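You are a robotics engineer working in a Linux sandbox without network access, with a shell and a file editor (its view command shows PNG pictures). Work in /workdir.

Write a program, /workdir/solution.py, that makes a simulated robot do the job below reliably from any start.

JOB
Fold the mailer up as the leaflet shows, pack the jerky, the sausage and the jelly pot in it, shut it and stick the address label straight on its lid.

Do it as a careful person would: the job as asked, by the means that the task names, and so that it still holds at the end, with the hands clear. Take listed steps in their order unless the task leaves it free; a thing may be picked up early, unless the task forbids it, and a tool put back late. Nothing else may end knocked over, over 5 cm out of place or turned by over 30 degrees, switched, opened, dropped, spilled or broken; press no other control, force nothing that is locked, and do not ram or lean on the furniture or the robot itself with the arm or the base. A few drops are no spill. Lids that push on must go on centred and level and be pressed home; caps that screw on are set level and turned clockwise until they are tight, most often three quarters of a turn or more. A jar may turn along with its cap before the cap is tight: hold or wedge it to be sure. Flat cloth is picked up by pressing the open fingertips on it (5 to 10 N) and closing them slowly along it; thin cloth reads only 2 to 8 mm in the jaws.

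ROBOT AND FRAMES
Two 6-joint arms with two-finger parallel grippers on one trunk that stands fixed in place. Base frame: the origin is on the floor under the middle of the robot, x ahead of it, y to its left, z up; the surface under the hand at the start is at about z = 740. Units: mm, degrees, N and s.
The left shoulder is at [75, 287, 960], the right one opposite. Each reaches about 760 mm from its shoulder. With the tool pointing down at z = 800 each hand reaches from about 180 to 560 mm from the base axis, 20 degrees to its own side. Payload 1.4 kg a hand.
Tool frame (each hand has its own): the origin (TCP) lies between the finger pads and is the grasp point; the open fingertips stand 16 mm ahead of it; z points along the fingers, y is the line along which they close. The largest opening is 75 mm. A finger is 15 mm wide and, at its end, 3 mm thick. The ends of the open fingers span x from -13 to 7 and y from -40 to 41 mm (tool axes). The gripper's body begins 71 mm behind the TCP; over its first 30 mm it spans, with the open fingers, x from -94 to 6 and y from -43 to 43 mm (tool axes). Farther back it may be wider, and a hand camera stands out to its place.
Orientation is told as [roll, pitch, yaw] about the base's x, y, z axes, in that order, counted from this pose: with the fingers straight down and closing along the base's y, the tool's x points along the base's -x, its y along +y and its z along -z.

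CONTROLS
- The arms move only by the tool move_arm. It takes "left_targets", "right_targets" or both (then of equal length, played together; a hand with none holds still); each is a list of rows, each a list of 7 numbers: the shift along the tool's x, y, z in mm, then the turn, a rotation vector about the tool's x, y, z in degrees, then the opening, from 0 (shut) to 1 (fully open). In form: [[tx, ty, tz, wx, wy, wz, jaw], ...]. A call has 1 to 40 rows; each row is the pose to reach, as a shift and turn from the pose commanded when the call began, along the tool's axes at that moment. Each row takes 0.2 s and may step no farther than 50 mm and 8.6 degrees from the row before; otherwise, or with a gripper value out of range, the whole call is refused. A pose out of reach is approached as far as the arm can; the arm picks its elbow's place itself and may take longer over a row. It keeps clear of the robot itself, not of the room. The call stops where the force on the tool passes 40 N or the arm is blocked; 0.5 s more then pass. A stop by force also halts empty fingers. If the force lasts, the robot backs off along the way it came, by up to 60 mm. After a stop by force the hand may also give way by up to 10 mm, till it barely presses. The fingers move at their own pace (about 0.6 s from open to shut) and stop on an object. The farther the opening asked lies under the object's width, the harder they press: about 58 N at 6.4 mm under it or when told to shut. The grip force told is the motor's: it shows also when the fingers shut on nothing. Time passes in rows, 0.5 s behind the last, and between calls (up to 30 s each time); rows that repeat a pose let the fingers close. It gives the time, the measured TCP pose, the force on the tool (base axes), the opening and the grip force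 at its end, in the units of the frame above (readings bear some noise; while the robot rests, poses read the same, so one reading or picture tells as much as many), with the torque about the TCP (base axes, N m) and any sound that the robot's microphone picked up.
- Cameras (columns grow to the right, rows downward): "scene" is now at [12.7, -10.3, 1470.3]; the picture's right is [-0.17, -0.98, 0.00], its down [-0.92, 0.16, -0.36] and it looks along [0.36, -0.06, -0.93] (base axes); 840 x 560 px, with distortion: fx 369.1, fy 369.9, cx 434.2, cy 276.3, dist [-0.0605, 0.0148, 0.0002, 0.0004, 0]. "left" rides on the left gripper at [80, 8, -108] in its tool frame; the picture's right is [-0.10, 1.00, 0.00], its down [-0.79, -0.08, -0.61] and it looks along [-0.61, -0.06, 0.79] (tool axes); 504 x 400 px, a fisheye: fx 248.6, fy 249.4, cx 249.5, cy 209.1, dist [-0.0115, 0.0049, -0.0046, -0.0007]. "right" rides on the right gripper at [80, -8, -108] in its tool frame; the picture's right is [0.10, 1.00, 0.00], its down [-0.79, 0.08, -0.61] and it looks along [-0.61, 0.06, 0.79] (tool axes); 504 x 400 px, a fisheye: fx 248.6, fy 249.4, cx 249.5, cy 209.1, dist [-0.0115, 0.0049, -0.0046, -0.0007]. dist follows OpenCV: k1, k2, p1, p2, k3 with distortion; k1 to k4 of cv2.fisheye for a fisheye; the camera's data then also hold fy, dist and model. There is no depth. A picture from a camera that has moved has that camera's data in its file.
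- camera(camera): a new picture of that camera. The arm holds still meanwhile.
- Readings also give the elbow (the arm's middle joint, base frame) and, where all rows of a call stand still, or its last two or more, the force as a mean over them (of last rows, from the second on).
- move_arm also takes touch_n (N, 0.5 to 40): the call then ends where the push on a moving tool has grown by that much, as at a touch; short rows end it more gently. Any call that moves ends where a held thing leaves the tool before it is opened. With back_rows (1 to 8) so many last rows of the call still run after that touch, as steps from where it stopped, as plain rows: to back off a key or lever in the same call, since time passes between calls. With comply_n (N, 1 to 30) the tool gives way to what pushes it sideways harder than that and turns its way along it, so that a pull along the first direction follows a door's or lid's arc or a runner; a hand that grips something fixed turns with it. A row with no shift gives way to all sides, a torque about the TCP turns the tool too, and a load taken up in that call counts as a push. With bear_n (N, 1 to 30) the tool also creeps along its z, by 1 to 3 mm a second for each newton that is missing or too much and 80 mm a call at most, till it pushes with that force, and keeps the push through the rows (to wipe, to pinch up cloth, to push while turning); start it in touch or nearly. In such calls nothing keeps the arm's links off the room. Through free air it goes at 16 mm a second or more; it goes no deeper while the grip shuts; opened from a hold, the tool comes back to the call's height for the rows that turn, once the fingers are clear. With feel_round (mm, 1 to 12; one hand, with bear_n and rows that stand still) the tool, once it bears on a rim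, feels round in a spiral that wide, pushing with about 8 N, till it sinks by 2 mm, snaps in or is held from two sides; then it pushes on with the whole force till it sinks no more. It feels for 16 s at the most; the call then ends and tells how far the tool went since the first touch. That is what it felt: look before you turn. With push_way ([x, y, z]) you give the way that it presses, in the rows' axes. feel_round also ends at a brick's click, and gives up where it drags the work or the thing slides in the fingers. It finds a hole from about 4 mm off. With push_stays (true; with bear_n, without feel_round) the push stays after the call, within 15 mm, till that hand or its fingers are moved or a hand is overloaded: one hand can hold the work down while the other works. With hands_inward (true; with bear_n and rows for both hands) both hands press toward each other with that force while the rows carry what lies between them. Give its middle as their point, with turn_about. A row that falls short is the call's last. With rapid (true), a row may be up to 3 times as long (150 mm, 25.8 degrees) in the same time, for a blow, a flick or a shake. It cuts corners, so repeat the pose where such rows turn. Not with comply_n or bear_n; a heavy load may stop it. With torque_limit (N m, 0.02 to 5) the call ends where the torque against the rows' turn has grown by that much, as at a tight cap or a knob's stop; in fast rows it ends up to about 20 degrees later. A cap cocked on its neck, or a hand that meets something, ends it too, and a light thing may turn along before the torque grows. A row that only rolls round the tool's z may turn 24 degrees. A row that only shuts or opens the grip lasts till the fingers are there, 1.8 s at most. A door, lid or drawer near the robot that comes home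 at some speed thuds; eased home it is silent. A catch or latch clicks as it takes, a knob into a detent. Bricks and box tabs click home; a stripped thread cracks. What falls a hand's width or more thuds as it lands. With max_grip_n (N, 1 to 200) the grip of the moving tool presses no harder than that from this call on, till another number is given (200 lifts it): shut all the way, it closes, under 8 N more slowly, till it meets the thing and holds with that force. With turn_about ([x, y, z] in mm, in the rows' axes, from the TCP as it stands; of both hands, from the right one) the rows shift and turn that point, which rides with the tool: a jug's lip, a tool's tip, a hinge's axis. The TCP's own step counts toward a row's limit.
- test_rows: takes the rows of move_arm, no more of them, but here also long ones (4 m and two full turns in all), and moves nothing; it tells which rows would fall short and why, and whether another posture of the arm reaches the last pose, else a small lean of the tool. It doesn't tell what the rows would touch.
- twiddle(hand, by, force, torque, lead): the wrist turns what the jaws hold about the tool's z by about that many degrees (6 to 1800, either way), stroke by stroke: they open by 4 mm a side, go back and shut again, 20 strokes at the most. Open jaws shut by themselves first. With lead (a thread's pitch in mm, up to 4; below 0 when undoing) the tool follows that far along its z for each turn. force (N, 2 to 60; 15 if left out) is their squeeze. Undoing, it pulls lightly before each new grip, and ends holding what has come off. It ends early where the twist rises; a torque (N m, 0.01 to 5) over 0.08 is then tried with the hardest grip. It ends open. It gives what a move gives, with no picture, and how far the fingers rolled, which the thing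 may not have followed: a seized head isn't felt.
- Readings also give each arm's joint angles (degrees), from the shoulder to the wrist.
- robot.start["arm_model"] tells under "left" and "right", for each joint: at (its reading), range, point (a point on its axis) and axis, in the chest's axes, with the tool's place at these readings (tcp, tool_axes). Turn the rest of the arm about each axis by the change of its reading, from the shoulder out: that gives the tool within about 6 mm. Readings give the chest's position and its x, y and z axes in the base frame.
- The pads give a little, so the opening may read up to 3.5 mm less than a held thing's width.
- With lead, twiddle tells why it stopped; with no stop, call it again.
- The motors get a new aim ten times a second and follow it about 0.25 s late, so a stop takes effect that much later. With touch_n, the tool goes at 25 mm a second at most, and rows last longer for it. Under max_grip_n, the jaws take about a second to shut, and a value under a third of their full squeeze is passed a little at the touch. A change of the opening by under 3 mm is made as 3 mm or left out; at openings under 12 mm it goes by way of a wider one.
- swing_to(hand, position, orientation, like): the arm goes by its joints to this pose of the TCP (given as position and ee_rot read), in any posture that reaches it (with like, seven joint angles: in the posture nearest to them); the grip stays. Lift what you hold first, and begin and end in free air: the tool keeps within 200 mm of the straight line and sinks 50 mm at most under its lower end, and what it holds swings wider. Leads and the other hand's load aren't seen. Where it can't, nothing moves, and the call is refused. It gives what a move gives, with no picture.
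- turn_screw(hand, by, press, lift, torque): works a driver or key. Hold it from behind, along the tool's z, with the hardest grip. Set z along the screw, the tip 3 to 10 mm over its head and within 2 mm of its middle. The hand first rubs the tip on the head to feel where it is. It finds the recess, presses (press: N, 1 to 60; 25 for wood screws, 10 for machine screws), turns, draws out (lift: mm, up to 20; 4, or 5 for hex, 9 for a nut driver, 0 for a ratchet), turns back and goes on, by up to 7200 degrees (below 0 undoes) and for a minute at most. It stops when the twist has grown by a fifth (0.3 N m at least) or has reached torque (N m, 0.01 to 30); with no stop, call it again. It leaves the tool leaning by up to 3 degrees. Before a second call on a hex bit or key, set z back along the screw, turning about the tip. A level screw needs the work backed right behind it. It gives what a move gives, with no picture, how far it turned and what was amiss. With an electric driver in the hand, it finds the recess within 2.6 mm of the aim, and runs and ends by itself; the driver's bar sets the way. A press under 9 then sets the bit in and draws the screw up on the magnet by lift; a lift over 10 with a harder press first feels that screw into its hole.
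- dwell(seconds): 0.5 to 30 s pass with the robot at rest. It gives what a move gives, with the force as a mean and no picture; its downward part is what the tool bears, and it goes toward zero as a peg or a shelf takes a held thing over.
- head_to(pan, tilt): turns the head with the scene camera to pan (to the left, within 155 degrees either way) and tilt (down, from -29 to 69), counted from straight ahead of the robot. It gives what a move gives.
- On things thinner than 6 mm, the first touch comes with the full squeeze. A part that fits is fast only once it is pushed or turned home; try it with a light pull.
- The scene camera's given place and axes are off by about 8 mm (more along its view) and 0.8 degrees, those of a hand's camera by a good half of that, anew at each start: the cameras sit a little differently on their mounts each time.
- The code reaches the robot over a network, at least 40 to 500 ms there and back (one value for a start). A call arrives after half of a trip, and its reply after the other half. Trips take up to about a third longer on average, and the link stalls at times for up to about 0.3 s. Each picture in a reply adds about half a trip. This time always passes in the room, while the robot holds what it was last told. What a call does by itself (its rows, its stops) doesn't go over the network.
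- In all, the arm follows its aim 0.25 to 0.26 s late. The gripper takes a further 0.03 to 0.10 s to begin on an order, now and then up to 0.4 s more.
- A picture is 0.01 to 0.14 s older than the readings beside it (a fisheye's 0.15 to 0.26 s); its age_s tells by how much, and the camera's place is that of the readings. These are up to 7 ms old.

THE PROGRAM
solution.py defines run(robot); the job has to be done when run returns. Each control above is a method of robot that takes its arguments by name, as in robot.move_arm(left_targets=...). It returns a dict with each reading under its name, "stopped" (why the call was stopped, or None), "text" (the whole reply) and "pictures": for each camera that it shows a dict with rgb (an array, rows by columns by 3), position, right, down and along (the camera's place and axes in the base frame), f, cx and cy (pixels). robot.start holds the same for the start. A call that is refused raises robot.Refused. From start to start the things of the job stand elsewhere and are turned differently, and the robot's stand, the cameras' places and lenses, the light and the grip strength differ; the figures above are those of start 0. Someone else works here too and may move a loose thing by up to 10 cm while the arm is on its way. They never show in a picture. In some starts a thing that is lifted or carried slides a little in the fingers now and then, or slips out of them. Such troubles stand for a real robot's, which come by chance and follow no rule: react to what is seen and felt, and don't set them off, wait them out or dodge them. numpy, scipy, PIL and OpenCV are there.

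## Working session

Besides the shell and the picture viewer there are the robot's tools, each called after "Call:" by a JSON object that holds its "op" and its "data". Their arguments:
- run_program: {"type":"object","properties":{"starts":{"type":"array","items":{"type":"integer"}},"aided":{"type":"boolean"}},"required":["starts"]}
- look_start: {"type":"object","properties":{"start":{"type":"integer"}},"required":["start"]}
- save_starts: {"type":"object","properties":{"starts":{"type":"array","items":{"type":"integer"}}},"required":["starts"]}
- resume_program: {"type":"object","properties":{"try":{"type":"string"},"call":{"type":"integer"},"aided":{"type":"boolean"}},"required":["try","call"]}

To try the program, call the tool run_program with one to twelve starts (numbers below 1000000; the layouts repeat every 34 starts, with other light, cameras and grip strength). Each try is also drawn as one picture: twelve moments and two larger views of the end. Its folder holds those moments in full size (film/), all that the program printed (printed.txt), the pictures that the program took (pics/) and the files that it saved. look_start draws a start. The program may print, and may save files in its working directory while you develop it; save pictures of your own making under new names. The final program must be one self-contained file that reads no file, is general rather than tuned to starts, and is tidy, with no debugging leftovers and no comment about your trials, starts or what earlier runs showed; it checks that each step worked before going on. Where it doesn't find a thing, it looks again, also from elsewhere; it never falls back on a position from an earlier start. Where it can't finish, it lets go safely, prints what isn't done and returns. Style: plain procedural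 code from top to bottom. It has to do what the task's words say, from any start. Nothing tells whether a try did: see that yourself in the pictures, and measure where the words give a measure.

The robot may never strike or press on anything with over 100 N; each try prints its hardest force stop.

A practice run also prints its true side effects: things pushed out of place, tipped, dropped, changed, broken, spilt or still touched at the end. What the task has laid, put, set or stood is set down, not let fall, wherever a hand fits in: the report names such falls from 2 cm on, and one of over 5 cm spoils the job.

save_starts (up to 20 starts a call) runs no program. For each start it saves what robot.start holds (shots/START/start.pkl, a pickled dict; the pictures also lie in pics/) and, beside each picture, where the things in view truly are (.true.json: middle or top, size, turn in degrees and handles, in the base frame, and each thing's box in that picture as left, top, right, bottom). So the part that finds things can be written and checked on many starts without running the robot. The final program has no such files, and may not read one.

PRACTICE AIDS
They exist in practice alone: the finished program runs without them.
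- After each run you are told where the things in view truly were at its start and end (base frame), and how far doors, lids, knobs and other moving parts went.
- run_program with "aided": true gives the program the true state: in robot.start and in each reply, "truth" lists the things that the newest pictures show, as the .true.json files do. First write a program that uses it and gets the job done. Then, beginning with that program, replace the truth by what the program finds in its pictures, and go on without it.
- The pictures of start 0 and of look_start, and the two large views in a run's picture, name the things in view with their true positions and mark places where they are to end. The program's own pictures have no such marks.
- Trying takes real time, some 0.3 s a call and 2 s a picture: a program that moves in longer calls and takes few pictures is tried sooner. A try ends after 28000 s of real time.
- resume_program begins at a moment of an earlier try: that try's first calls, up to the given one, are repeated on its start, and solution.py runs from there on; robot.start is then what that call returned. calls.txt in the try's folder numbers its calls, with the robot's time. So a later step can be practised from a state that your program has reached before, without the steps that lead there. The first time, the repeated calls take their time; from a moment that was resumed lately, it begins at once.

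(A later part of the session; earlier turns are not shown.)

```bash
cd /workdir; cat src/2_vision.py
```

```text
# ---------------------------------------------------------------- pictures

def add_colours(view):
    """Measure the picture's colours against the table's."""
    red, green, blue = cv2.split(cv2.GaussianBlur(view.rgb.astype(np.float32), (0, 0), .8) + 1)
    warmth, greenness = np.log(red / blue), np.log(green / np.sqrt(red * blue))
    lit = red + green + blue > 90
    table_warmth = np.percentile(cv2.blur(warmth, (7, 7))[lit], 6)
    view.warmth = (warmth - table_warmth) / .8  # 0 on the table, 1 on card, about 0.4 on grey
    bare = lit & (np.abs(view.warmth) < .1)
    view.greenness = greenness - np.median(greenness[bare])
    view.light = green / np.median(green[bare])
    view.redness = red - np.exp(table_warmth) * blue  # zero on the table, in light or shade
    view.table = (view.warmth < .22) & (np.abs(view.greenness) < .08) & (view.light > .3)
    view.card = (np.abs(view.warmth - 1.1) < .35) & (np.abs(view.greenness) < .09)


def take_picture(camera):
    """A view: a picture with its camera's true place."""
    view = SimpleNamespace(**call('camera', camera=camera)['pictures'][camera], camera=camera)
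    view.eye = view.read_eye = vec(*view.position)
    view.axes = view.read_axes = np.column_stack([view.right, view.down, view.along])
    if camera in SIDE:
        p, R = read_pose(camera)
        view.q, view.gap = read_joints(camera), jaw_gap(camera)
        view.read_eye, view.read_axes = R.T @ (view.eye - p), R.T @ view.axes
    add_colours(view)
    return placed(view, S.errors[camera])


def placed(view, errors):
    """The view with its camera where it truly is, given these errors of its mount and arm."""
    p, R = true_pose(view.camera, view.q, errors) if view.camera in SIDE else (np.zeros(3), np.eye(3))
    return SimpleNamespace(**{**vars(view), 'eye': p + R @ (view.read_eye + errors[-6:-3]),
                              'axes': R @ from_turn(errors[-3:]) @ view.read_axes})


def project(view, points):
    x, y, z = np.moveaxis((points - view.eye) @ view.axes, -1, 0)
    k = view.dist
    if view.model == 'fisheye':
        r = np.hypot(x, y) + 1e-9
        angle = np.arctan2(r, z)
        a = np.minimum(angle, 1.4) ** 2
        scale = angle * (1 + a * (k[0] + a * (k[1] + a * (k[2] + a * k[3])))) / r
        u, v = x * scale, y * scale
    else:
        x, y = x / z, y / z
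        a = x * x + y * y
        scale = 1 + a * (k[0] + a * (k[1] + a * k[4]))
        u = x * scale + 2 * k[2] * x * y + k[3] * (a + 2 * x * x)
        v = y * scale + 2 * k[3] * x * y + k[2] * (a + 2 * y * y)
    return np.stack([view.f * u + view.cx, view.fy * v + view.cy], -1)


def sample(image, pixels, outside=0):
    return map_coordinates(image, [pixels[..., 1], pixels[..., 0]], order=1, cval=outside)


def square(half, cell):
    """A level grid of offsets; rows run along y and columns along x."""
    line = np.arange(-round(half / cell), round(half / cell) + 1) * cell
    return np.stack([*np.meshgrid(line, line), np.zeros((len(line),) * 2)], -1)


def draw(shape, polygons):
    mask = np.zeros(shape, np.uint8)
    for polygon in polygons:
        cv2.fillPoly(mask, [np.round(polygon * 16).astype(np.int32)], 1, shift=4)
    return mask


def closed_line(corners, spacing):
    """Points along a polygon, its corners among them."""
    corners = vec(*corners)
    return np.vstack([np.linspace(a, b, int(np.linalg.norm(b - a) / spacing) + 1, endpoint=False)
                      for a, b in zip(corners, np.roll(corners, -1, 0))])


def find_table(view):
    """Note the table's rectangle, short of the leaflet at its back."""
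    ground = vec(500, 0, TABLE_Z) + square(800, 5)
    bare = sample(view.table.astype(np.float32), project(view, ground)) > .9
    bare = cv2.morphologyEx(bare.astype(np.uint8), cv2.MORPH_OPEN, np.ones((5, 5)))
    _, blobs, stats, _ = cv2.connectedComponentsWithStats(bare)
    near = (ground[..., 0] > 100) & (ground[..., 0] < 700)
    points = ground[(blobs > 0) & (stats[blobs, cv2.CC_STAT_AREA] > 1500) & near][:, :2]
    if len(points) < 4000:
        raise Failure('the table is not in sight')
    S.table = SimpleNamespace(front=np.percentile(points[:, 0], .5) + 5, back=750,
                              left=np.percentile(points[:, 1], 99.7), right=np.percentile(points[:, 1], .3))


def over_table(view):
    """The part of the picture that has the table as its background."""
    t = S.table
    rim = closed_line([(t.front, t.left, TABLE_Z), (t.back, t.left, TABLE_Z),
                       (t.back, t.right, TABLE_Z), (t.front, t.right, TABLE_Z)], 20)
    return draw(view.table.shape, [project(view, rim)]) > 0


def match(view, layers, stencil, middle, half, turns, cell):
    """The best score, place and turn of a flat stencil laid on the level plane through `middle`."""
    reach = 85
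    ground = middle + square(half + reach, cell)
    pixels = project(view, ground)
    maps = np.dstack([sample(layer.astype(np.float32), pixels) for layer in layers])
    offsets, best = square(reach, cell), (-np.inf, middle, 0)
    for turn in turns:
        along, across, _ = np.moveaxis(np.abs(offsets @ rot(Z, turn)), -1, 0)
        weights = np.dstack(stencil(along, across)).astype(np.float32)
        score = cv2.matchTemplate(maps, weights / weights.clip(0).sum(), cv2.TM_CCORR)
        row, column = np.unravel_index(score.argmax(), score.shape)
        if score.max() > best[0]:
            best = score.max(), ground[row + len(offsets) // 2, column + len(offsets) // 2], turn
    return best


def inside(distance):
    """1 within a border and 0 beyond it, with a soft step; `distance` counts outward."""
    return np.clip(.5 - distance / 2, 0, 1)


def jerky_stencil(along, across):
    box, sticker = (inside(np.maximum(along - a, across - b)) for a, b in ((50, 26), (42, 19.5)))
    return box - 1.5 * sticker, .3 * sticker - .6 * (box - sticker)


def sausage_stencil(along, across):
    out = np.hypot(np.maximum(along - 51, 0), across) - 19
    band = inside(along - 28)
    return inside(out) * (2 - 2 * band) - inside(out - 8) * (1 - band), (2 * inside(out) - inside(out - 6)) * band * .5


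def jelly_stencil(along, across):
    out = np.hypot(along, across) - 23
    return [2 * inside(out) - inside(out - 7)]


def label_stencil(along, across):
    out = np.maximum(along - 42, across - 30)
    return [2 * inside(out) - inside(out - 8) - .8 * inside(out + 7)]


# size: length, width, height; face: the height of what its stencil shows
THINGS = {
    'sausage': SimpleNamespace(size=(140, 38, 36), face=18, stencil=sausage_stencil, colours=('red', 'cream')),
    'jerky': SimpleNamespace(size=(100, 52, 20), face=20, stencil=jerky_stencil, colours=('green', 'cream')),
    'jelly pot': SimpleNamespace(size=(46, 46, 38), face=37, stencil=jelly_stencil, colours=('gold',)),
    'label': SimpleNamespace(size=(84, 60, 0), face=75, stencil=label_stencil, colours=('white',)),
}
FOODS = ('sausage', 'jerky', 'jelly pot')


def colour(view, name):
    warmth, greenness, light = view.warmth, view.greenness, view.light
    return {'red': (warmth > .8) & (greenness < -.11),
            'green': (warmth < .85) & (greenness > .12) & (light < 1),
            'gold': (warmth > .75) & (greenness > .06) & (light > .45),
            'cream': (np.abs(warmth - .55) < .25) & (np.abs(greenness) < .12) & (light > .95),
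            'white': (np.abs(warmth - .35) < .3) & (light > 1.25)}[name]


def find_thing(view, name, near, half, raised=0):
    """A food or the label within `half` of a place: its middle at table height and its turn, or None."""
    thing = THINGS[name]
    layers = [colour(view, shade) for shade in thing.colours]
    middle = vec(near[0], near[1], TABLE_Z + raised + thing.face)
    turns = [0] if name == 'jelly pot' else np.arange(-90, 90, 5)
    _, middle, turn = match(view, layers, thing.stencil, middle, half, turns, 3)
    score, middle, turn = match(view, layers, thing.stencil, middle, 6, turn + np.arange(-5, 5.1, .5), 1)
    found = SimpleNamespace(place=vec(*middle[:2], TABLE_Z), turn=turn, score=score)
    return found if score > (.55 if name == 'label' else .4) else None


# ---------------------------------------------------------------- the model of the card

def card_panels():
    """name: (parent, a point of its hinge, the way it reaches out from there, its flat outline)."""
    def mirrored(half):
        return half + [(-x, y) for x, y in half[::-1]]

    panels = {
        'floor': (None, (0, 0), (1, 0), mirrored([(100.9, -61.5), (100.9, 61.5)])),
        'front': ('floor', (0, -61.5), (0, -1), mirrored([(97.5, -61.5), (97.5, -131.3), (11, -131.3), (6, -122.5)])),
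        'back': ('floor', (0, 61.5), (0, 1), mirrored([(97.5, 61.5), (97.5, 130.7)])),
        'lid': ('back', (0, 130.7), (0, 1), mirrored([(90, 130.7), (90, 250)])),
        'flap': ('lid', (0, 250), (0, 1), mirrored([(85, 250), (85, 294), (80, 305), (72, 311), (63, 313.2)])),
    }
    ear = [(97.5, 64.5), (152, 64.5), (156, 69.5), (156, 112.5), (131, 126.5), (97.5, 128.8)]
    wing = [(90, 132.5), (101, 135), (111, 139.5), (120, 146), (131, 156.5), (150, 184), (150, 221.7), (90, 244.5)]
    for side, s in (('left', -1), ('right', 1)):
        for name, parent, hinge, outline in (
                ('front ear', 'front', 97.5, [(x, -y) for x, y in ear]),
                ('back ear', 'back', 97.5, ear),
                ('wing', 'lid', 90, wing),
                ('outer', 'floor', 100.9, [(100.9, -63), (169.7, -63), (169.7, 63), (100.9, 63)]),
                ('top', side + ' outer', 169.7, [(169.7, -59), (176.6, -58.5), (176.6, 58.5), (169.7, 59)]),
                ('inner', side + ' top', 176.6, [(176.6, -58.5), (245.5, -55.6), (245.5, 55.6), (176.6, 58.5)])):
            panels[f'{side} {name}'] = (parent, (s * hinge, 0), (s, 0), [(s * x, y) for x, y in outline])
    return panels


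PANELS = card_panels()
RIMS = {name: closed_line([(x, y, 1.5) for x, y in panel[3]], 7) for name, panel in PANELS.items()}
RIM_ENDS = np.cumsum([len(rim) for rim in RIMS.values()])[:-1]
RIM_NEXT = np.concatenate([np.roll(part, -1) for part in np.split(np.arange(sum(map(len, RIMS.values()))), RIM_ENDS)])
HINGES = list(PANELS)[1:]
LINE_WEIGHT = 2


def card_points(box):
    """The rims of all panels and their normals; box holds x, y, yaw and each hinge's angle."""
    frames = {'floor': (rot(Z, box['yaw']), vec(box['x'], box['y'], TABLE_Z))}
    for name in HINGES:
        parent, hinge, (dx, dy), _ = PANELS[name]
        (R, p), fold, hinge = frames[parent], rot((dy, -dx, 0), box[name]), vec(*hinge, 1.5)
        frames[name] = R @ fold, p + R @ (hinge - fold @ hinge)
    return (np.vstack([RIMS[name] @ R.T + p for name, (R, p) in frames.items()]),
            np.vstack([np.tile(R[:, 2], (len(RIMS[name]), 1)) for name, (R, _) in frames.items()]))


def silhouette(view, points):
    return draw(view.table.shape, np.split(project(view, points), RIM_ENDS))


def box_point(x, y, z):
    return vec(S.box['x'], S.box['y'], TABLE_Z) + box_way(x, y, z)


def box_way(x, y, z):
    return rot(Z, S.box['yaw']) @ vec(x, y, z)


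def in_box(point):
    return (point - box_point(0, 0, 0)) @ rot(Z, S.box['yaw'])


def card_evidence(view):
    """1 where the picture shows card, -1 where it shows the table."""
    return (view.card & over_table(view)).astype(np.float32) - view.table


def best_shift(evidence, mask, reach):
    """The score of the best shift of a mask over the evidence, and that shift in pixels."""
    padded = cv2.copyMakeBorder(evidence, reach, reach, reach, reach, cv2.BORDER_CONSTANT)
    score = cv2.matchTemplate(padded, mask.astype(np.float32), cv2.TM_CCORR)
    _, best, _, shift = cv2.minMaxLoc(score)
    return best, vec(*shift) - reach


def search_box(view, turns, reach):
    """Shift and turn the whole model to where it covers the card in the scene picture best."""
    evidence, tries = card_evidence(view), []
    for turn in turns:
        box = {**S.box, 'yaw': wrap(S.box['yaw'] + turn)}
        tries.append((*best_shift(evidence, silhouette(view, card_points(box)[0]), reach), box))
    _, shift, S.box = max(tries, key=lambda item: item[0])
    ground = box_point(0, 0, 0) + square(3 * reach, 2).reshape(-1, 3)
    miss = project(view, ground) - project(view, box_point(0, 0, 0)) - shift
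    S.box['x'], S.box['y'], _ = ground[np.argmin(np.hypot(*miss.T))]


def rim_edges(view, box, reach):
    """Where the card's outline against the table is seen, within `reach` pixels of the model's.

    Gives the rim points concerned, their face (+-1.5 mm), their outward normals in the picture
    and the seen edge's coordinate along each normal.
    """
    points, normals = card_points(box)
    mask = (silhouette(view, points + 1.5 * normals) | silhouette(view, points - 1.5 * normals)).astype(np.float32)
    middles = (points + points[RIM_NEXT]) / 2
    pixels = project(view, middles)
    across = unit((project(view, points[RIM_NEXT]) - project(view, points)) @ [[0, 1], [-1, 0]] + 1e-9)
    index, outward = np.tile(np.arange(len(points)), 2), np.vstack([across, -across])
    thick = (project(view, middles + 1.5 * normals) - pixels)[index]
    face = np.sign((thick * outward).sum(1))
    pixels = pixels[index] + face[:, None] * thick
    free = sum(sample(mask, pixels + k * outward, 1) for k in (2, 4)) < .05
    index, outward, face, pixels = index[free], outward[free], face[free], pixels[free]

    offsets = np.arange(-reach - 4, reach + 4.1, .5)
    scan = pixels[:, None] + offsets[:, None] * outward[:, None]
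    warmth, redness = sample(view.warmth, scan, .5), sample(view.redness, scan)
    card_to_table = (np.minimum(warmth[:, :-14], warmth[:, 2:-12]) > .72) & \
                    (np.maximum(warmth[:, 12:-2], warmth[:, 14:]) < .27)
    fall, offsets = redness[:, 5:-9] - redness[:, 9:-5], offsets[8:-8]
    before, here, after = fall[:, :-2], fall[:, 1:-1], fall[:, 2:]
    peak = card_to_table[:, 1:-1] & (here >= before) & (here > after)
    exact = offsets + .25 * (before - after) / np.minimum(before - 2 * here + after, -1e-6)
    nearest = np.argmin(np.where(peak, np.abs(offsets), np.inf), 1)
    seen = (pixels * outward).sum(1) + exact[np.arange(len(index)), nearest]
    found = peak.any(1)
    return SimpleNamespace(index=index[found], face=1.5 * face[found], outward=outward[found], seen=seen[found])


def edge_misses(view, edges, points, normals):
    spots = (points[edges.index] + points[RIM_NEXT[edges.index]]) / 2 + edges.face[:, None] * normals[edges.index]
    return (project(view, spots) * edges.outward).sum(1) - edges.seen


def solve(misses, x, mean, spread, scale, rounds=2):
    """Gauss-Newton steps on misses (pixels), shy of those beyond `scale`, with a prior on x."""
    for _ in range(rounds):
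        miss = misses(x)
        slope = np.column_stack([misses(x + .01 * d) - miss for d in np.diag(spread)]) / .01
        weight = .25 / (1 + (miss / scale) ** 2)
        normal = slope.T @ (slope * weight[:, None]) + np.eye(len(x))
        x = x - spread * np.linalg.solve(normal, slope.T @ (weight * miss) + (x - mean) / spread)
    return x


def fit_edges(model, mean, spread, reaches):
    """Fit x, where model(x) gives a box and views, to the card's outline; gives x and the edges used."""
    x = mean
    for reach in reaches:
        box, views = model(x)
        edges = [rim_edges(view, box, reach) for view in views]

        def misses(trial):
            trial_box, trial_views = model(trial)
            card = card_points(trial_box)
            return np.concatenate([edge_misses(view, part, *card) for view, part in zip(trial_views, edges)])

        x = solve(misses, x, mean, spread, reach / 4)
    return x, edges


def fit_box(views, loose=()):
    """Bring the model in line with the views; `loose` names the hinges that may have moved far."""
    names = ['x', 'y', 'yaw'] + HINGES
    spread = vec(10, 10, 5, *(15 if name in loose else 1 if abs(S.box[name]) < 5 else 4 for name in HINGES))
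    x, edges = fit_edges(lambda x: (dict(zip(names, x)), views), vec(*(S.box[name] for name in names)),
                         spread, (10, 6, 3, 3))
    S.box = dict(zip(names, x))
    return edges


def disagreement(view):
    """The share of the card in the picture that the model does not account for, either way."""
    evidence, mask = card_evidence(view), silhouette(view, card_points(S.box)[0])
    wrong = np.where(mask > 0, evidence < 0, evidence > 0).astype(np.uint8)
    wrong = cv2.erode(wrong, np.ones((3, 3))) & cv2.dilate(mask, np.ones((41, 41)))
    return wrong.sum() / max(1, (mask * np.abs(evidence)).sum())


def line_evidence(view):
    """Positive along cut edges and borders of the card, slightly negative on its smooth faces."""
    known = (view.card | view.table).astype(np.uint8)
    known = cv2.erode(cv2.morphologyEx(known, cv2.MORPH_CLOSE, np.ones((5, 5))), np.ones((5, 5)))
    shade = np.log(view.light)
    slope = cv2.GaussianBlur(np.hypot(*np.gradient(shade)), (0, 0), 1)
    plain = np.median(slope[view.card]) if view.card.any() else 0
    return (np.clip((slope - plain) / .04, 0, 1) - .15).astype(np.float32) * known


def sketch(view, points):
    """The model's picture: 1 on its panels, 2 on the rims that are in sight."""
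    image, rims = np.zeros(view.table.shape, np.uint8), np.split(points, RIM_ENDS)
    pixels = np.split(np.round(16 * project(view, points)).astype(np.int32), RIM_ENDS)
    depth = [np.linalg.norm(rim.mean(0) - view.eye) + 1000 * (rim[:, 2].max() < TABLE_Z + 8) for rim in rims]
    for index in np.argsort(depth)[::-1]:
        cv2.fillPoly(image, [pixels[index]], 1, shift=4)
        cv2.polylines(image, [pixels[index]], True, 2, 2, shift=4)
    return image


def scan_hinges(views, ranges):
    """Try each of these hinges through its range and keep the angle that fits the pictures best."""
    evidence = [(card_evidence(view), LINE_WEIGHT * line_evidence(view)) for view in views] if ranges else []

    def score(name, angle):
        points, total = card_points({**S.box, name: angle})[0], -abs(angle - ranges[name][0])
        for view, (card, lines) in zip(views, evidence):
            image = sketch(view, points)
            total += card[image > 0].sum() * .3 + lines[image == 2].sum()
        return total

    for name, (_, low, high) in ranges.items():
        S.box[name] = max(np.arange(low, high + 1, 4.), key=lambda angle: score(name, angle))
    for reach, step in ((12, 3), (3, 1)):
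        for name in ranges:
            S.box[name] = max(S.box[name] + np.arange(-reach, reach + 1, step), key=lambda angle: score(name, angle))


def look(*hands, **ranges):
    """Update the model from the scene camera and these hands' cameras.

    Each range is (expected, lowest, highest) for a hinge that was just worked on.
    """
    views = [take_picture(camera) for camera in ('scene', *hands)]
    ranges = {name.replace('_', ' '): limits for name, limits in ranges.items()}
    S.box.update({name: limits[0] for name, limits in ranges.items()})
    start, fits = S.box.copy(), []
    for turns, reach in (((), 0), ((-10, -5, 0, 5, 10), 25), (range(-60, 61, 5), 90), (range(0, 360, 6), 130)):
        if reach:
            S.box = start.copy()
            search_box(views[0], turns, reach)
        for _ in range(2 if ranges else 1):
            scan_hinges(views, ranges)
            fit_box(views, ranges)
        fits.append((disagreement(views[0]) + .004 * len(fits), S.box))
        if fits[-1][0] < .02 + .004 * len(fits):
            break
    S.box = min(fits, key=lambda fit: fit[0])[1]
    return views


# ---------------------------------------------------------------- calibration

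SCENE_SPREAD = vec(10, 10, 12, .8, .8, .8)
# For the left hand, mirrored for the right: fingertips, bearing and size of the tilt, camera's bearing.
CALIBRATION_POSES = (((400, 190, 880), -90, 10, 100), ((380, 60, 870), -90, 45, 90), ((470, 110, 890), -10, 40, 100),
                     ((400, 120, 870), -90, 45, 180), ((340, 40, 900), 0, 5, 170), ((450, -60, 880), -30, 40, 200),
                     ((350, 130, 890), 160, 10, 130))


def find_blank():
    """Find the table and the flat blank, and fit the scene camera's place to its outline."""
    view = take_picture('scene')
    find_table(view)
    S.box = {'x': 400, 'y': -50, 'yaw': 0, **dict.fromkeys(HINGES, 0)}
    for turns, reach in ((range(0, 360, 10), 170), (range(0, 360, 6), 60), (range(-12, 13, 2), 30)):
        search_box(view, turns, reach)

    def model(x):
        return {**S.box, 'x': x[0], 'y': x[1], 'yaw': x[2]}, [placed(view, x[3:])]

    x, (edges,) = fit_edges(model, np.r_[S.box['x'], S.box['y'], S.box['yaw'], S.errors['scene']],
                            np.r_[30, 30, 10, SCENE_SPREAD], (12, 8, 5, 3, 3))
    S.box, (view,) = model(x)
    S.errors['scene'] = x[3:]
    return (view, edges) if len(edges.seen) > 100 and disagreement(view) < .05 else None


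def outline_in_hand_view(view):
    """The blank's edges in a picture whose camera is some degrees off its reading."""
    _, shift = best_shift(card_evidence(view), silhouette(view, card_points(S.box)[0]), 45)
    guess = np.r_[0, 0, 0, view.axes @ np.degrees(vec(shift[1], -shift[0], 0) / view.f)]

    def model(x):
        return S.box, [SimpleNamespace(**{**vars(view), 'eye': view.eye + x[:3], 'axes': from_turn(x[3:]) @ view.axes})]

    return fit_edges(model, guess, vec(8, 8, 8, 3, 3, 3), (25, 15, 8, 4, 3))[1][0]


def fingertips_in(views):
    """Pairs of a corner of an open fingertip, in the tool's frame, and the pixel that shows it."""
    first, pairs = views[0], []
    for s in (1, -1):
        corner = vec(7, s * (first.gap / 2 + 1.2), TIP[2])
        expected = project(SimpleNamespace(**{**vars(first), 'eye': first.read_eye, 'axes': first.read_axes}), corner)
        pixels = expected + square(22, .25)[..., :2]
        patches = [sample(view.light, pixels) for view in views]
        shade = np.mean([patch / np.percentile(patch, 70) for patch in patches], 0)
        dark = (shade < (np.percentile(shade, 4) + np.percentile(shade, 70)) / 2).astype(np.uint8)
        blobs = cv2.connectedComponents(dark)[1]
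        finger = pixels[blobs == np.bincount(blobs[-1], dark[-1]).argmax()]
        end = finger[finger[:, 1] < finger[:, 1].min() + 2]
        if np.ptp(end[:, 0]) < 9:
            pairs.append((corner, vec(end[:, 0].mean(), end[:, 1].min())))
    return pairs


def adjust(sightings):
    """Fit the blank's place and the errors of all cameras and arms to the sightings together."""
    fingertips = {hand: fingertips_in([view for view, _ in sightings if view.camera == hand]) for hand in SIDE}

    def unpack(x):
        return {**S.box, 'x': x[0], 'y': x[1], 'yaw': x[2]}, {'scene': x[3:9], 'left': x[9:24], 'right': x[24:]}

    def misses(x):
        box, errors = unpack(x)
        card, parts = card_points(box), []
        for view, edges in sightings:
            view = placed(view, errors[view.camera])
            parts.append(edge_misses(view, edges, *card))
            if view.camera in SIDE:
                p, R = true_pose(view.camera, view.q, errors[view.camera])
                parts += [2 * (project(view, p + R @ corner) - pixel) for corner, pixel in fingertips[view.camera]]
        return np.concatenate(parts)

    mean = np.r_[S.box['x'], S.box['y'], S.box['yaw'], np.zeros(36)]
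    x = np.r_[mean[:3], S.errors['scene'], np.zeros(30)]
    for scale in (100, 5, 1.5):
        x = solve(misses, x, mean, np.r_[30, 30, 10, SCENE_SPREAD, ARM_SPREAD, ARM_SPREAD], scale)
    S.box, S.errors = unpack(x)
    return np.median(np.abs(misses(x)))


def calibrate():
    """Show the flat blank to each hand's camera from several sides."""
    for pan, tilt in ((0, 62), (-8, 66), (8, 58)):
        call('head_to', pan=pan, tilt=tilt)
        S.errors = {'scene': np.zeros(6), 'left': np.zeros(15), 'right': np.zeros(15)}
        park('left', 'right')
        sightings = [find_blank()]
        if not sightings[0]:
            continue
        for hand, s in SIDE.items():
            for point, bearing, lead, camera_side in CALIBRATION_POSES:
                R = tilted(rot(Z, s * bearing) @ X, lead, rot(Z, s * camera_side) @ X)
                travel(hand, tip(vec(1, s, 1) * point, R, OPEN))
                dwell(.5)
                view = take_picture(hand)
                sightings.append((view, outline_in_hand_view(view)))
            park(hand)
        before = box_point(0, 250, 0), box_point(0, -130, 0)
        look()
        undisturbed = np.abs(np.subtract(before, (box_point(0, 250, 0), box_point(0, -130, 0)))).max() < 3
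        if undisturbed and adjust(sightings) < .8:
            return
    raise Failure('the flat blank was not found, or the cameras could not be calibrated on it')
```

```bash
cd /workdir; cat src/3_room.py
```

```text
# ---------------------------------------------------------------- finding and carrying the foods

GRIP_FORCE = 8
GRIP_HEIGHT = {'sausage': 9, 'jerky': 7, 'jelly pot': 14}  # of the fingertips over the thing's foot
MAP_CORNER, MAP_CELL, MAP_SHAPE = vec(0, -900), 4, (450, 250)


def locate(name):
    """Find a food or the label anywhere on the table, from more than one side if need be."""
    hand = 'right' if name == 'label' else 'left'
    s, best = SIDE[hand], None
    for camera, spot in (('scene', None), (hand, None), (hand, (400, 330)), (hand, (400, 130)), (hand, (330, 480))):
        if spot:
            travel(hand, tip(vec(spot[0], s * spot[1], 960), DOWN, OPEN))
        found = find_thing(take_picture(camera), name, (450, s * 270), 380)
        if found and (not best or found.score > best.score):
            best = found
        if best and best.score > .5:
            break
    if not best:
        raise Failure(f'the {name} was not found')
    S.things[name] = best
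    return best


def locate_nearby(name):
    """Find a food with the left hand's camera near where it was, or else anywhere."""
    found = find_thing(take_picture('left'), name, S.things[name].place, 130)
    if not found or found.score < .5:
        park('left')
        return locate(name)
    S.things[name] = found
    return found


def rectangle(place, turn, length, width):
    corners = vec([1, 1, 0], [-1, 1, 0], [-1, -1, 0], [1, -1, 0]) * (length / 2, width / 2, 0)
    return place + corners @ rot(Z, turn).T


def footprint(name):
    return rectangle(S.things[name].place, S.things[name].turn, *THINGS[name].size[:2])


def label_way():
    """The direction from the label's free end, which faces the robot, into the feeder."""
    way = rot(Z, S.things['label'].turn) @ X
    return way * np.sign(way[0])


def feeder_outline():
    label = S.things['label']
    return closed_line(rectangle(label.place + 42 * label_way(), label.turn, 120, 120), 10)


def room_from(polygons):
    """A function that tells how far points on the table lie from the nearest of these polygons."""
    taken = draw(MAP_SHAPE, [(polygon[:, :2] - MAP_CORNER) / MAP_CELL for polygon in polygons])
    distance = cv2.distanceTransform(1 - taken, cv2.DIST_L2, 5).clip(0, 100) * MAP_CELL
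    return lambda points: sample(distance, (points[..., :2] - MAP_CORNER) / MAP_CELL)


def room_from_others(name):
    return room_from([footprint(other) for other in FOODS if other != name and other not in S.packed])


def holding_pose(name, place, R, lift=0):
    return tip(place + Z * (GRIP_HEIGHT[name] + lift), R)


def can_set(name, place, R):
    return all(ease('left', holding_pose(name, place, R, lift)) > 4 for lift in (0, 45, 90))


def grasps(name, tilts):
    """Tool axes with which the left hand can take a food where it lies, the best first."""
    thing, room, options = S.things[name], room_from_others(name), []
    reach = THINGS[name].size[1] / 2 + 14
    for turn in range(0, 360, 20) if name == 'jelly pot' else (thing.turn, thing.turn + 180):
        way = rot(Z, turn) @ X
        fingers = thing.place + vec([7, reach, 0], [7, -reach, 0], [-20, reach, 0], [-20, -reach, 0]) @ frame(-Z, way).T
        for tilt in tilts:
            R = tilted(-way, tilt, way)
            if can_set(name, thing.place, R):
                joints = min(20, margin('left', holding_pose(name, thing.place, R)))
                options.append((abs(tilt) - joints - 4 * min(12, room(fingers).min()), R))
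    return [R for _, R in sorted(options, key=lambda option: option[0])]


def rake_in(name):
    """Draw a food that no grasp reaches toward the middle of the left arm's range."""
    thing = S.things[name]
    way = unit(vec(450, 380, TABLE_Z) - thing.place)
    behind = thing.place + way * (((footprint(name) - thing.place) @ way).min() - 14) + 10 * Z
    outward = unit((thing.place - shoulder('left')) * (1, 1, 0))
    R = max((tilted(outward, tilt, -outward) for tilt in range(-30, 51, 10)),
            key=lambda axes: min(20, ease('left', tip(behind, axes)), ease('left', tip(behind + 60 * Z, axes))) - axes[2, 2])
    travel('left', tip(behind + 60 * Z, R, 25), 100)
    move('left', tip(behind, R), tip(behind + 85 * way, R), tip(behind + 75 * way + 70 * Z, R), step=10)


def pick(name, plan):
    """Take a food with the left hand. plan() gives the tool axes to use and what else goes with them."""
    width = THINGS[name].size[1]
    for _ in range(5):
        choice = plan()
        if not choice:
            return None
        R, place, turn = choice[0], S.things[name].place, S.things[name].turn
        travel('left', (*holding_pose(name, place, R, 60)[:2], min(OPEN, width + 22)), 100)
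        seen = locate_nearby(name)
        turned = 0 if name == 'jelly pot' else wrap(2 * (seen.turn - turn)) / 2
        if np.linalg.norm(seen.place - place) > 15 or abs(turned) > 8 or np.linalg.norm(where('left') - place) > 100:
            continue
        R = rot(Z, turned) @ R
        over, down = (holding_pose(name, seen.place, R, lift) for lift in (40, 0))
        move('left', over)
        trail = (where('left') - over[0] - R @ TIP) * (1, 1, 0)
        move('left', (down[0] - .7 * trail, R, None), step=12)
        if where('left')[2] < TABLE_Z + GRIP_HEIGHT[name] + 7:
            jaws('left', 0, max_grip_n=GRIP_FORCE)
            if abs(jaw_gap('left') - width) < 9:
                move('left', holding_pose(name, seen.place, R, 48), step=15)
                if holds(name):
                    return rot(Z, -turned) @ R, *choice[1:]
            jaws('left', min(OPEN, width + 22))
        move('left', holding_pose(name, seen.place, R, 90))
        locate_nearby(name)
    raise Failure(f'the {name} could not be picked up')


def holds(name):
    return abs(jaw_gap('left') - THINGS[name].size[1]) < 12


def free_spot(name, keep_out):
    """A grasp for a food and the handiest place outside `keep_out` where that grasp can set it."""
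    thing, others = S.things[name], room_from_others(name)
    outline = closed_line(footprint(name), 15) - thing.place
    places = vec(450, 450, TABLE_Z) + square(260, 13).reshape(-1, 3)
    options = []
    for turn in [0] if name == 'jelly pot' else np.arange(0, 180, 15):
        points = places[:, None] + outline @ rot(Z, turn).T
        on_table = (points[..., 0].min(1) > S.table.front + 8) & (points[..., 1].max(1) < S.table.left - 12) & \
                   (points[..., 0].max(1) < S.table.back - 15)
        room = np.minimum(keep_out(points).min(1) - 12, others(points).min(1) - 30)
        cost = np.abs(np.hypot(*(places - shoulder('left'))[:, :2].T) - 350).clip(110) - 3 * room.clip(0, 12) + \
            .15 * np.linalg.norm(places - thing.place, axis=1)
        options += [(cost[i], places[i], turn) for i in np.flatnonzero(on_table & (room > 0))]
    ways = grasps(name, (0, 10, 20, 30, 40, 50, -10, -20, -30))
    for _, place, turn in sorted(options, key=lambda option: option[0])[:150]:
        for R in ways[:12]:
            for spin in (0, 30, -30, 60, -60, 90, -90) if name == 'jelly pot' else (turn, turn + 180):
                if can_set(name, place, rot(Z, spin) @ R):
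                    return R, place, spin
    return None


def set_aside(name, keep_out):
    """Move a food to a free place within easy reach."""
    choice = pick(name, lambda: free_spot(name, keep_out))
    if choice:
        R, place, spin = choice
        R = rot(Z, spin) @ R
        travel('left', holding_pose(name, place, R, 48))
        if holds(name):
            move('left', holding_pose(name, place, R, 12), holding_pose(name, place, R), step=10)
        jaws('left', min(OPEN, THINGS[name].size[1] + 20))
        move('left', holding_pose(name, place, R, 90))
        S.things[name].place = place
    else:
        rake_in(name)
    locate_nearby(name)


# ---------------------------------------------------------------- making room and laying out the blank

BLANK_MIDDLE = vec(0, 45, 0)
BLANK_RADIUS = 280
CREEP = .35
DRAG_POINTS = [(x, y) for x in (-65, 65) for y in (-96, 0, 96, 165, 220, 280)] + [(x, 0) for x in (-210, -135, 135, 210)]


def choose_spots():
    """Where the floor is to lie for the walls, for the right side and for the rest: clear of the feeder."""
    x = max(385, S.table.front + 80)
    dx, y = (feeder_outline() - (x, 0, 0))[:, :2].T

    def clear_of_disc(radius):
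        return np.max(y + np.sqrt((radius ** 2 - dx ** 2).clip(0)), where=np.abs(dx) < radius, initial=-999)

    def clear_of_hook(reach):
        return np.max(y + reach + 140, where=(dx > -70) & (dx < 150), initial=-999)

    walls = max(-30, clear_of_disc(BLANK_RADIUS + 12) - BLANK_MIDDLE[1], clear_of_disc(265), clear_of_hook(131))
    rest = max(-30, np.max(y + 250, where=np.abs(dx) < 200, initial=-999))
    S.spots = {'walls': (x, walls, 0), 'right': (x, max(walls, clear_of_hook(247)), -90), 'rest': (x, rest, -90)}


def blank_route():
    """Poses of the blank's middle from where it lies to its place for the walls: first shifted, then turned."""
    x, y, yaw = S.spots['walls']
    start, goal = box_point(*BLANK_MIDDLE), vec(x, y, TABLE_Z) + BLANK_MIDDLE
    corner = vec(start[0], goal[1], TABLE_Z) if goal[1] > start[1] else vec(goal[0], start[1], TABLE_Z)
    corner = (start + goal) / 4 + corner / 2
    turn = wrap(yaw - S.box['yaw'])
    route = [(middle, S.box['yaw']) for a, b in ((start, corner), (corner, goal))
             for middle in np.linspace(a, b, int(np.linalg.norm(b - a) / 20) + 1, endpoint=False)]
    return route + [(goal, S.box['yaw'] + part) for part in np.linspace(0, turn, int(abs(turn) / 6) + 2)]


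def work_area():
    """Room from all that the card and the hands will sweep on the table."""
    boxes = []
    for middle, yaw in blank_route():
        x, y, _ = middle - rot(Z, yaw) @ BLANK_MIDDLE
        boxes.append({**S.box, 'x': x, 'y': y, 'yaw': yaw})
    for x, y, yaw in np.linspace(S.spots['walls'], S.spots['right'], 13):
        boxes.append({**S.box, 'x': x, 'y': y, 'yaw': yaw, 'back': 90, 'front': 90})
    x, y, _ = S.spots['walls']
    hooks = [rectangle(vec(x + 42, y + 225, 0), 0, 150, 450), rectangle(vec(x + 35, S.spots['rest'][1] + 190, 0), 0, 150, 380)]
    return room_from(hooks + [rim for box in boxes for rim in np.split(card_points(box)[0], RIM_ENDS)])


def make_room():
    """Move the foods that lie where the mailer is to be folded."""
    locate('label')
    choose_spots()
    for name in FOODS:
        locate(name)
    for _ in range(9):
        keep_out = work_area()
        in_the_way = [name for name in FOODS if keep_out(closed_line(footprint(name), 10)).min() < 4]
        if not in_the_way:
            return
        set_aside(next((name for name in in_the_way if free_spot(name, keep_out)), in_the_way[0]), keep_out)
    raise Failure('the foods could not be moved out of the way')


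def drag_poses(points, route):
    """Both hands' poses with their fingertips on two points of the blank, as far as they can follow its route.

    The fingertips creep on the card, so they go farther than it is meant to.
    """
    poses, (first_middle, first_yaw) = [], route[0]
    for middle, yaw in route:
        middle, yaw = middle + CREEP * (middle - first_middle), yaw + CREEP * (yaw - first_yaw)
        spots = {hand: middle + rot(Z, yaw) @ (vec(*point, 3) - BLANK_MIDDLE) for hand, point in zip(SIDE, points)}
        apart, nearest = spots['left'] - spots['right'], min(spot[0] for spot in spots.values())
        if apart[1] < 120 or np.linalg.norm(apart) < 185 or nearest < S.table.front + 20:
            break
        pair = {hand: tip(spot, tilted(-SIDE[hand] * unit(apart), 20, rot(Z, -35 * SIDE[hand]) @ (shoulder(hand) - spot)), 0)
                for hand, spot in spots.items()}
        if min(ease(hand, (p + lift * Z, R)) for hand, (p, R, _) in pair.items() for lift in (0, 70)) < 10:
            break
        poses.append(pair)
    return poses


def drag_blank():
    """Press both hands on the blank and take it as far along its route as they can."""
    route = blank_route()
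    pairs = sorted(((a, b) for a in DRAG_POINTS for b in DRAG_POINTS), key=lambda pair: -np.hypot(*np.subtract(*pair)))
    poses = max((drag_poses(pair, route) for pair in pairs), key=len)
    if len(poses) < 2:
        raise Failure('the blank lies out of reach')
    move_hands({hand: [(p + 70 * Z, R, 0)] for hand, (p, R, _) in poses[0].items()}, step=40)
    move_hands({hand: [(p + 10 * Z, R, 0), lean(hand, (p, R, 0), -10 * Z)] for hand, (p, R, _) in poses[0].items()}, step=15)
    for hand in SIDE:
        points = np.array([p + R @ TIP for p, R, _ in (pair[hand] for pair in poses)])
        for pair, way in zip(poses[1:], unit(np.diff(points, axis=0) + 1e-6)):
            pair[hand] = lean(hand, pair[hand], 5 * way - 10 * Z)
    move_hands({hand: [pair[hand] for pair in poses[1:]] for hand in SIDE}, step=15)
    lift_off('left', 'right', height=70)
    middle, yaw = route[len(poses) - 1]
    S.box['x'], S.box['y'], _ = middle - rot(Z, yaw) @ BLANK_MIDDLE
    S.box['yaw'] = wrap(yaw)


def is_at(spot, slack=15, turn=5):
    x, y, yaw = S.spots[spot]
    return np.hypot(S.box['x'] - x, S.box['y'] - y) < slack and abs(wrap(S.box['yaw'] - yaw)) < turn


def lay_out_blank():
    """Bring the blank in front of the robot, its lid to the left."""
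    park('left', 'right')
    for _ in range(14):
        look('left', 'right')
        if is_at('walls'):
            return park('left', 'right')
        drag_blank()
    raise Failure('the blank could not be laid out')
```

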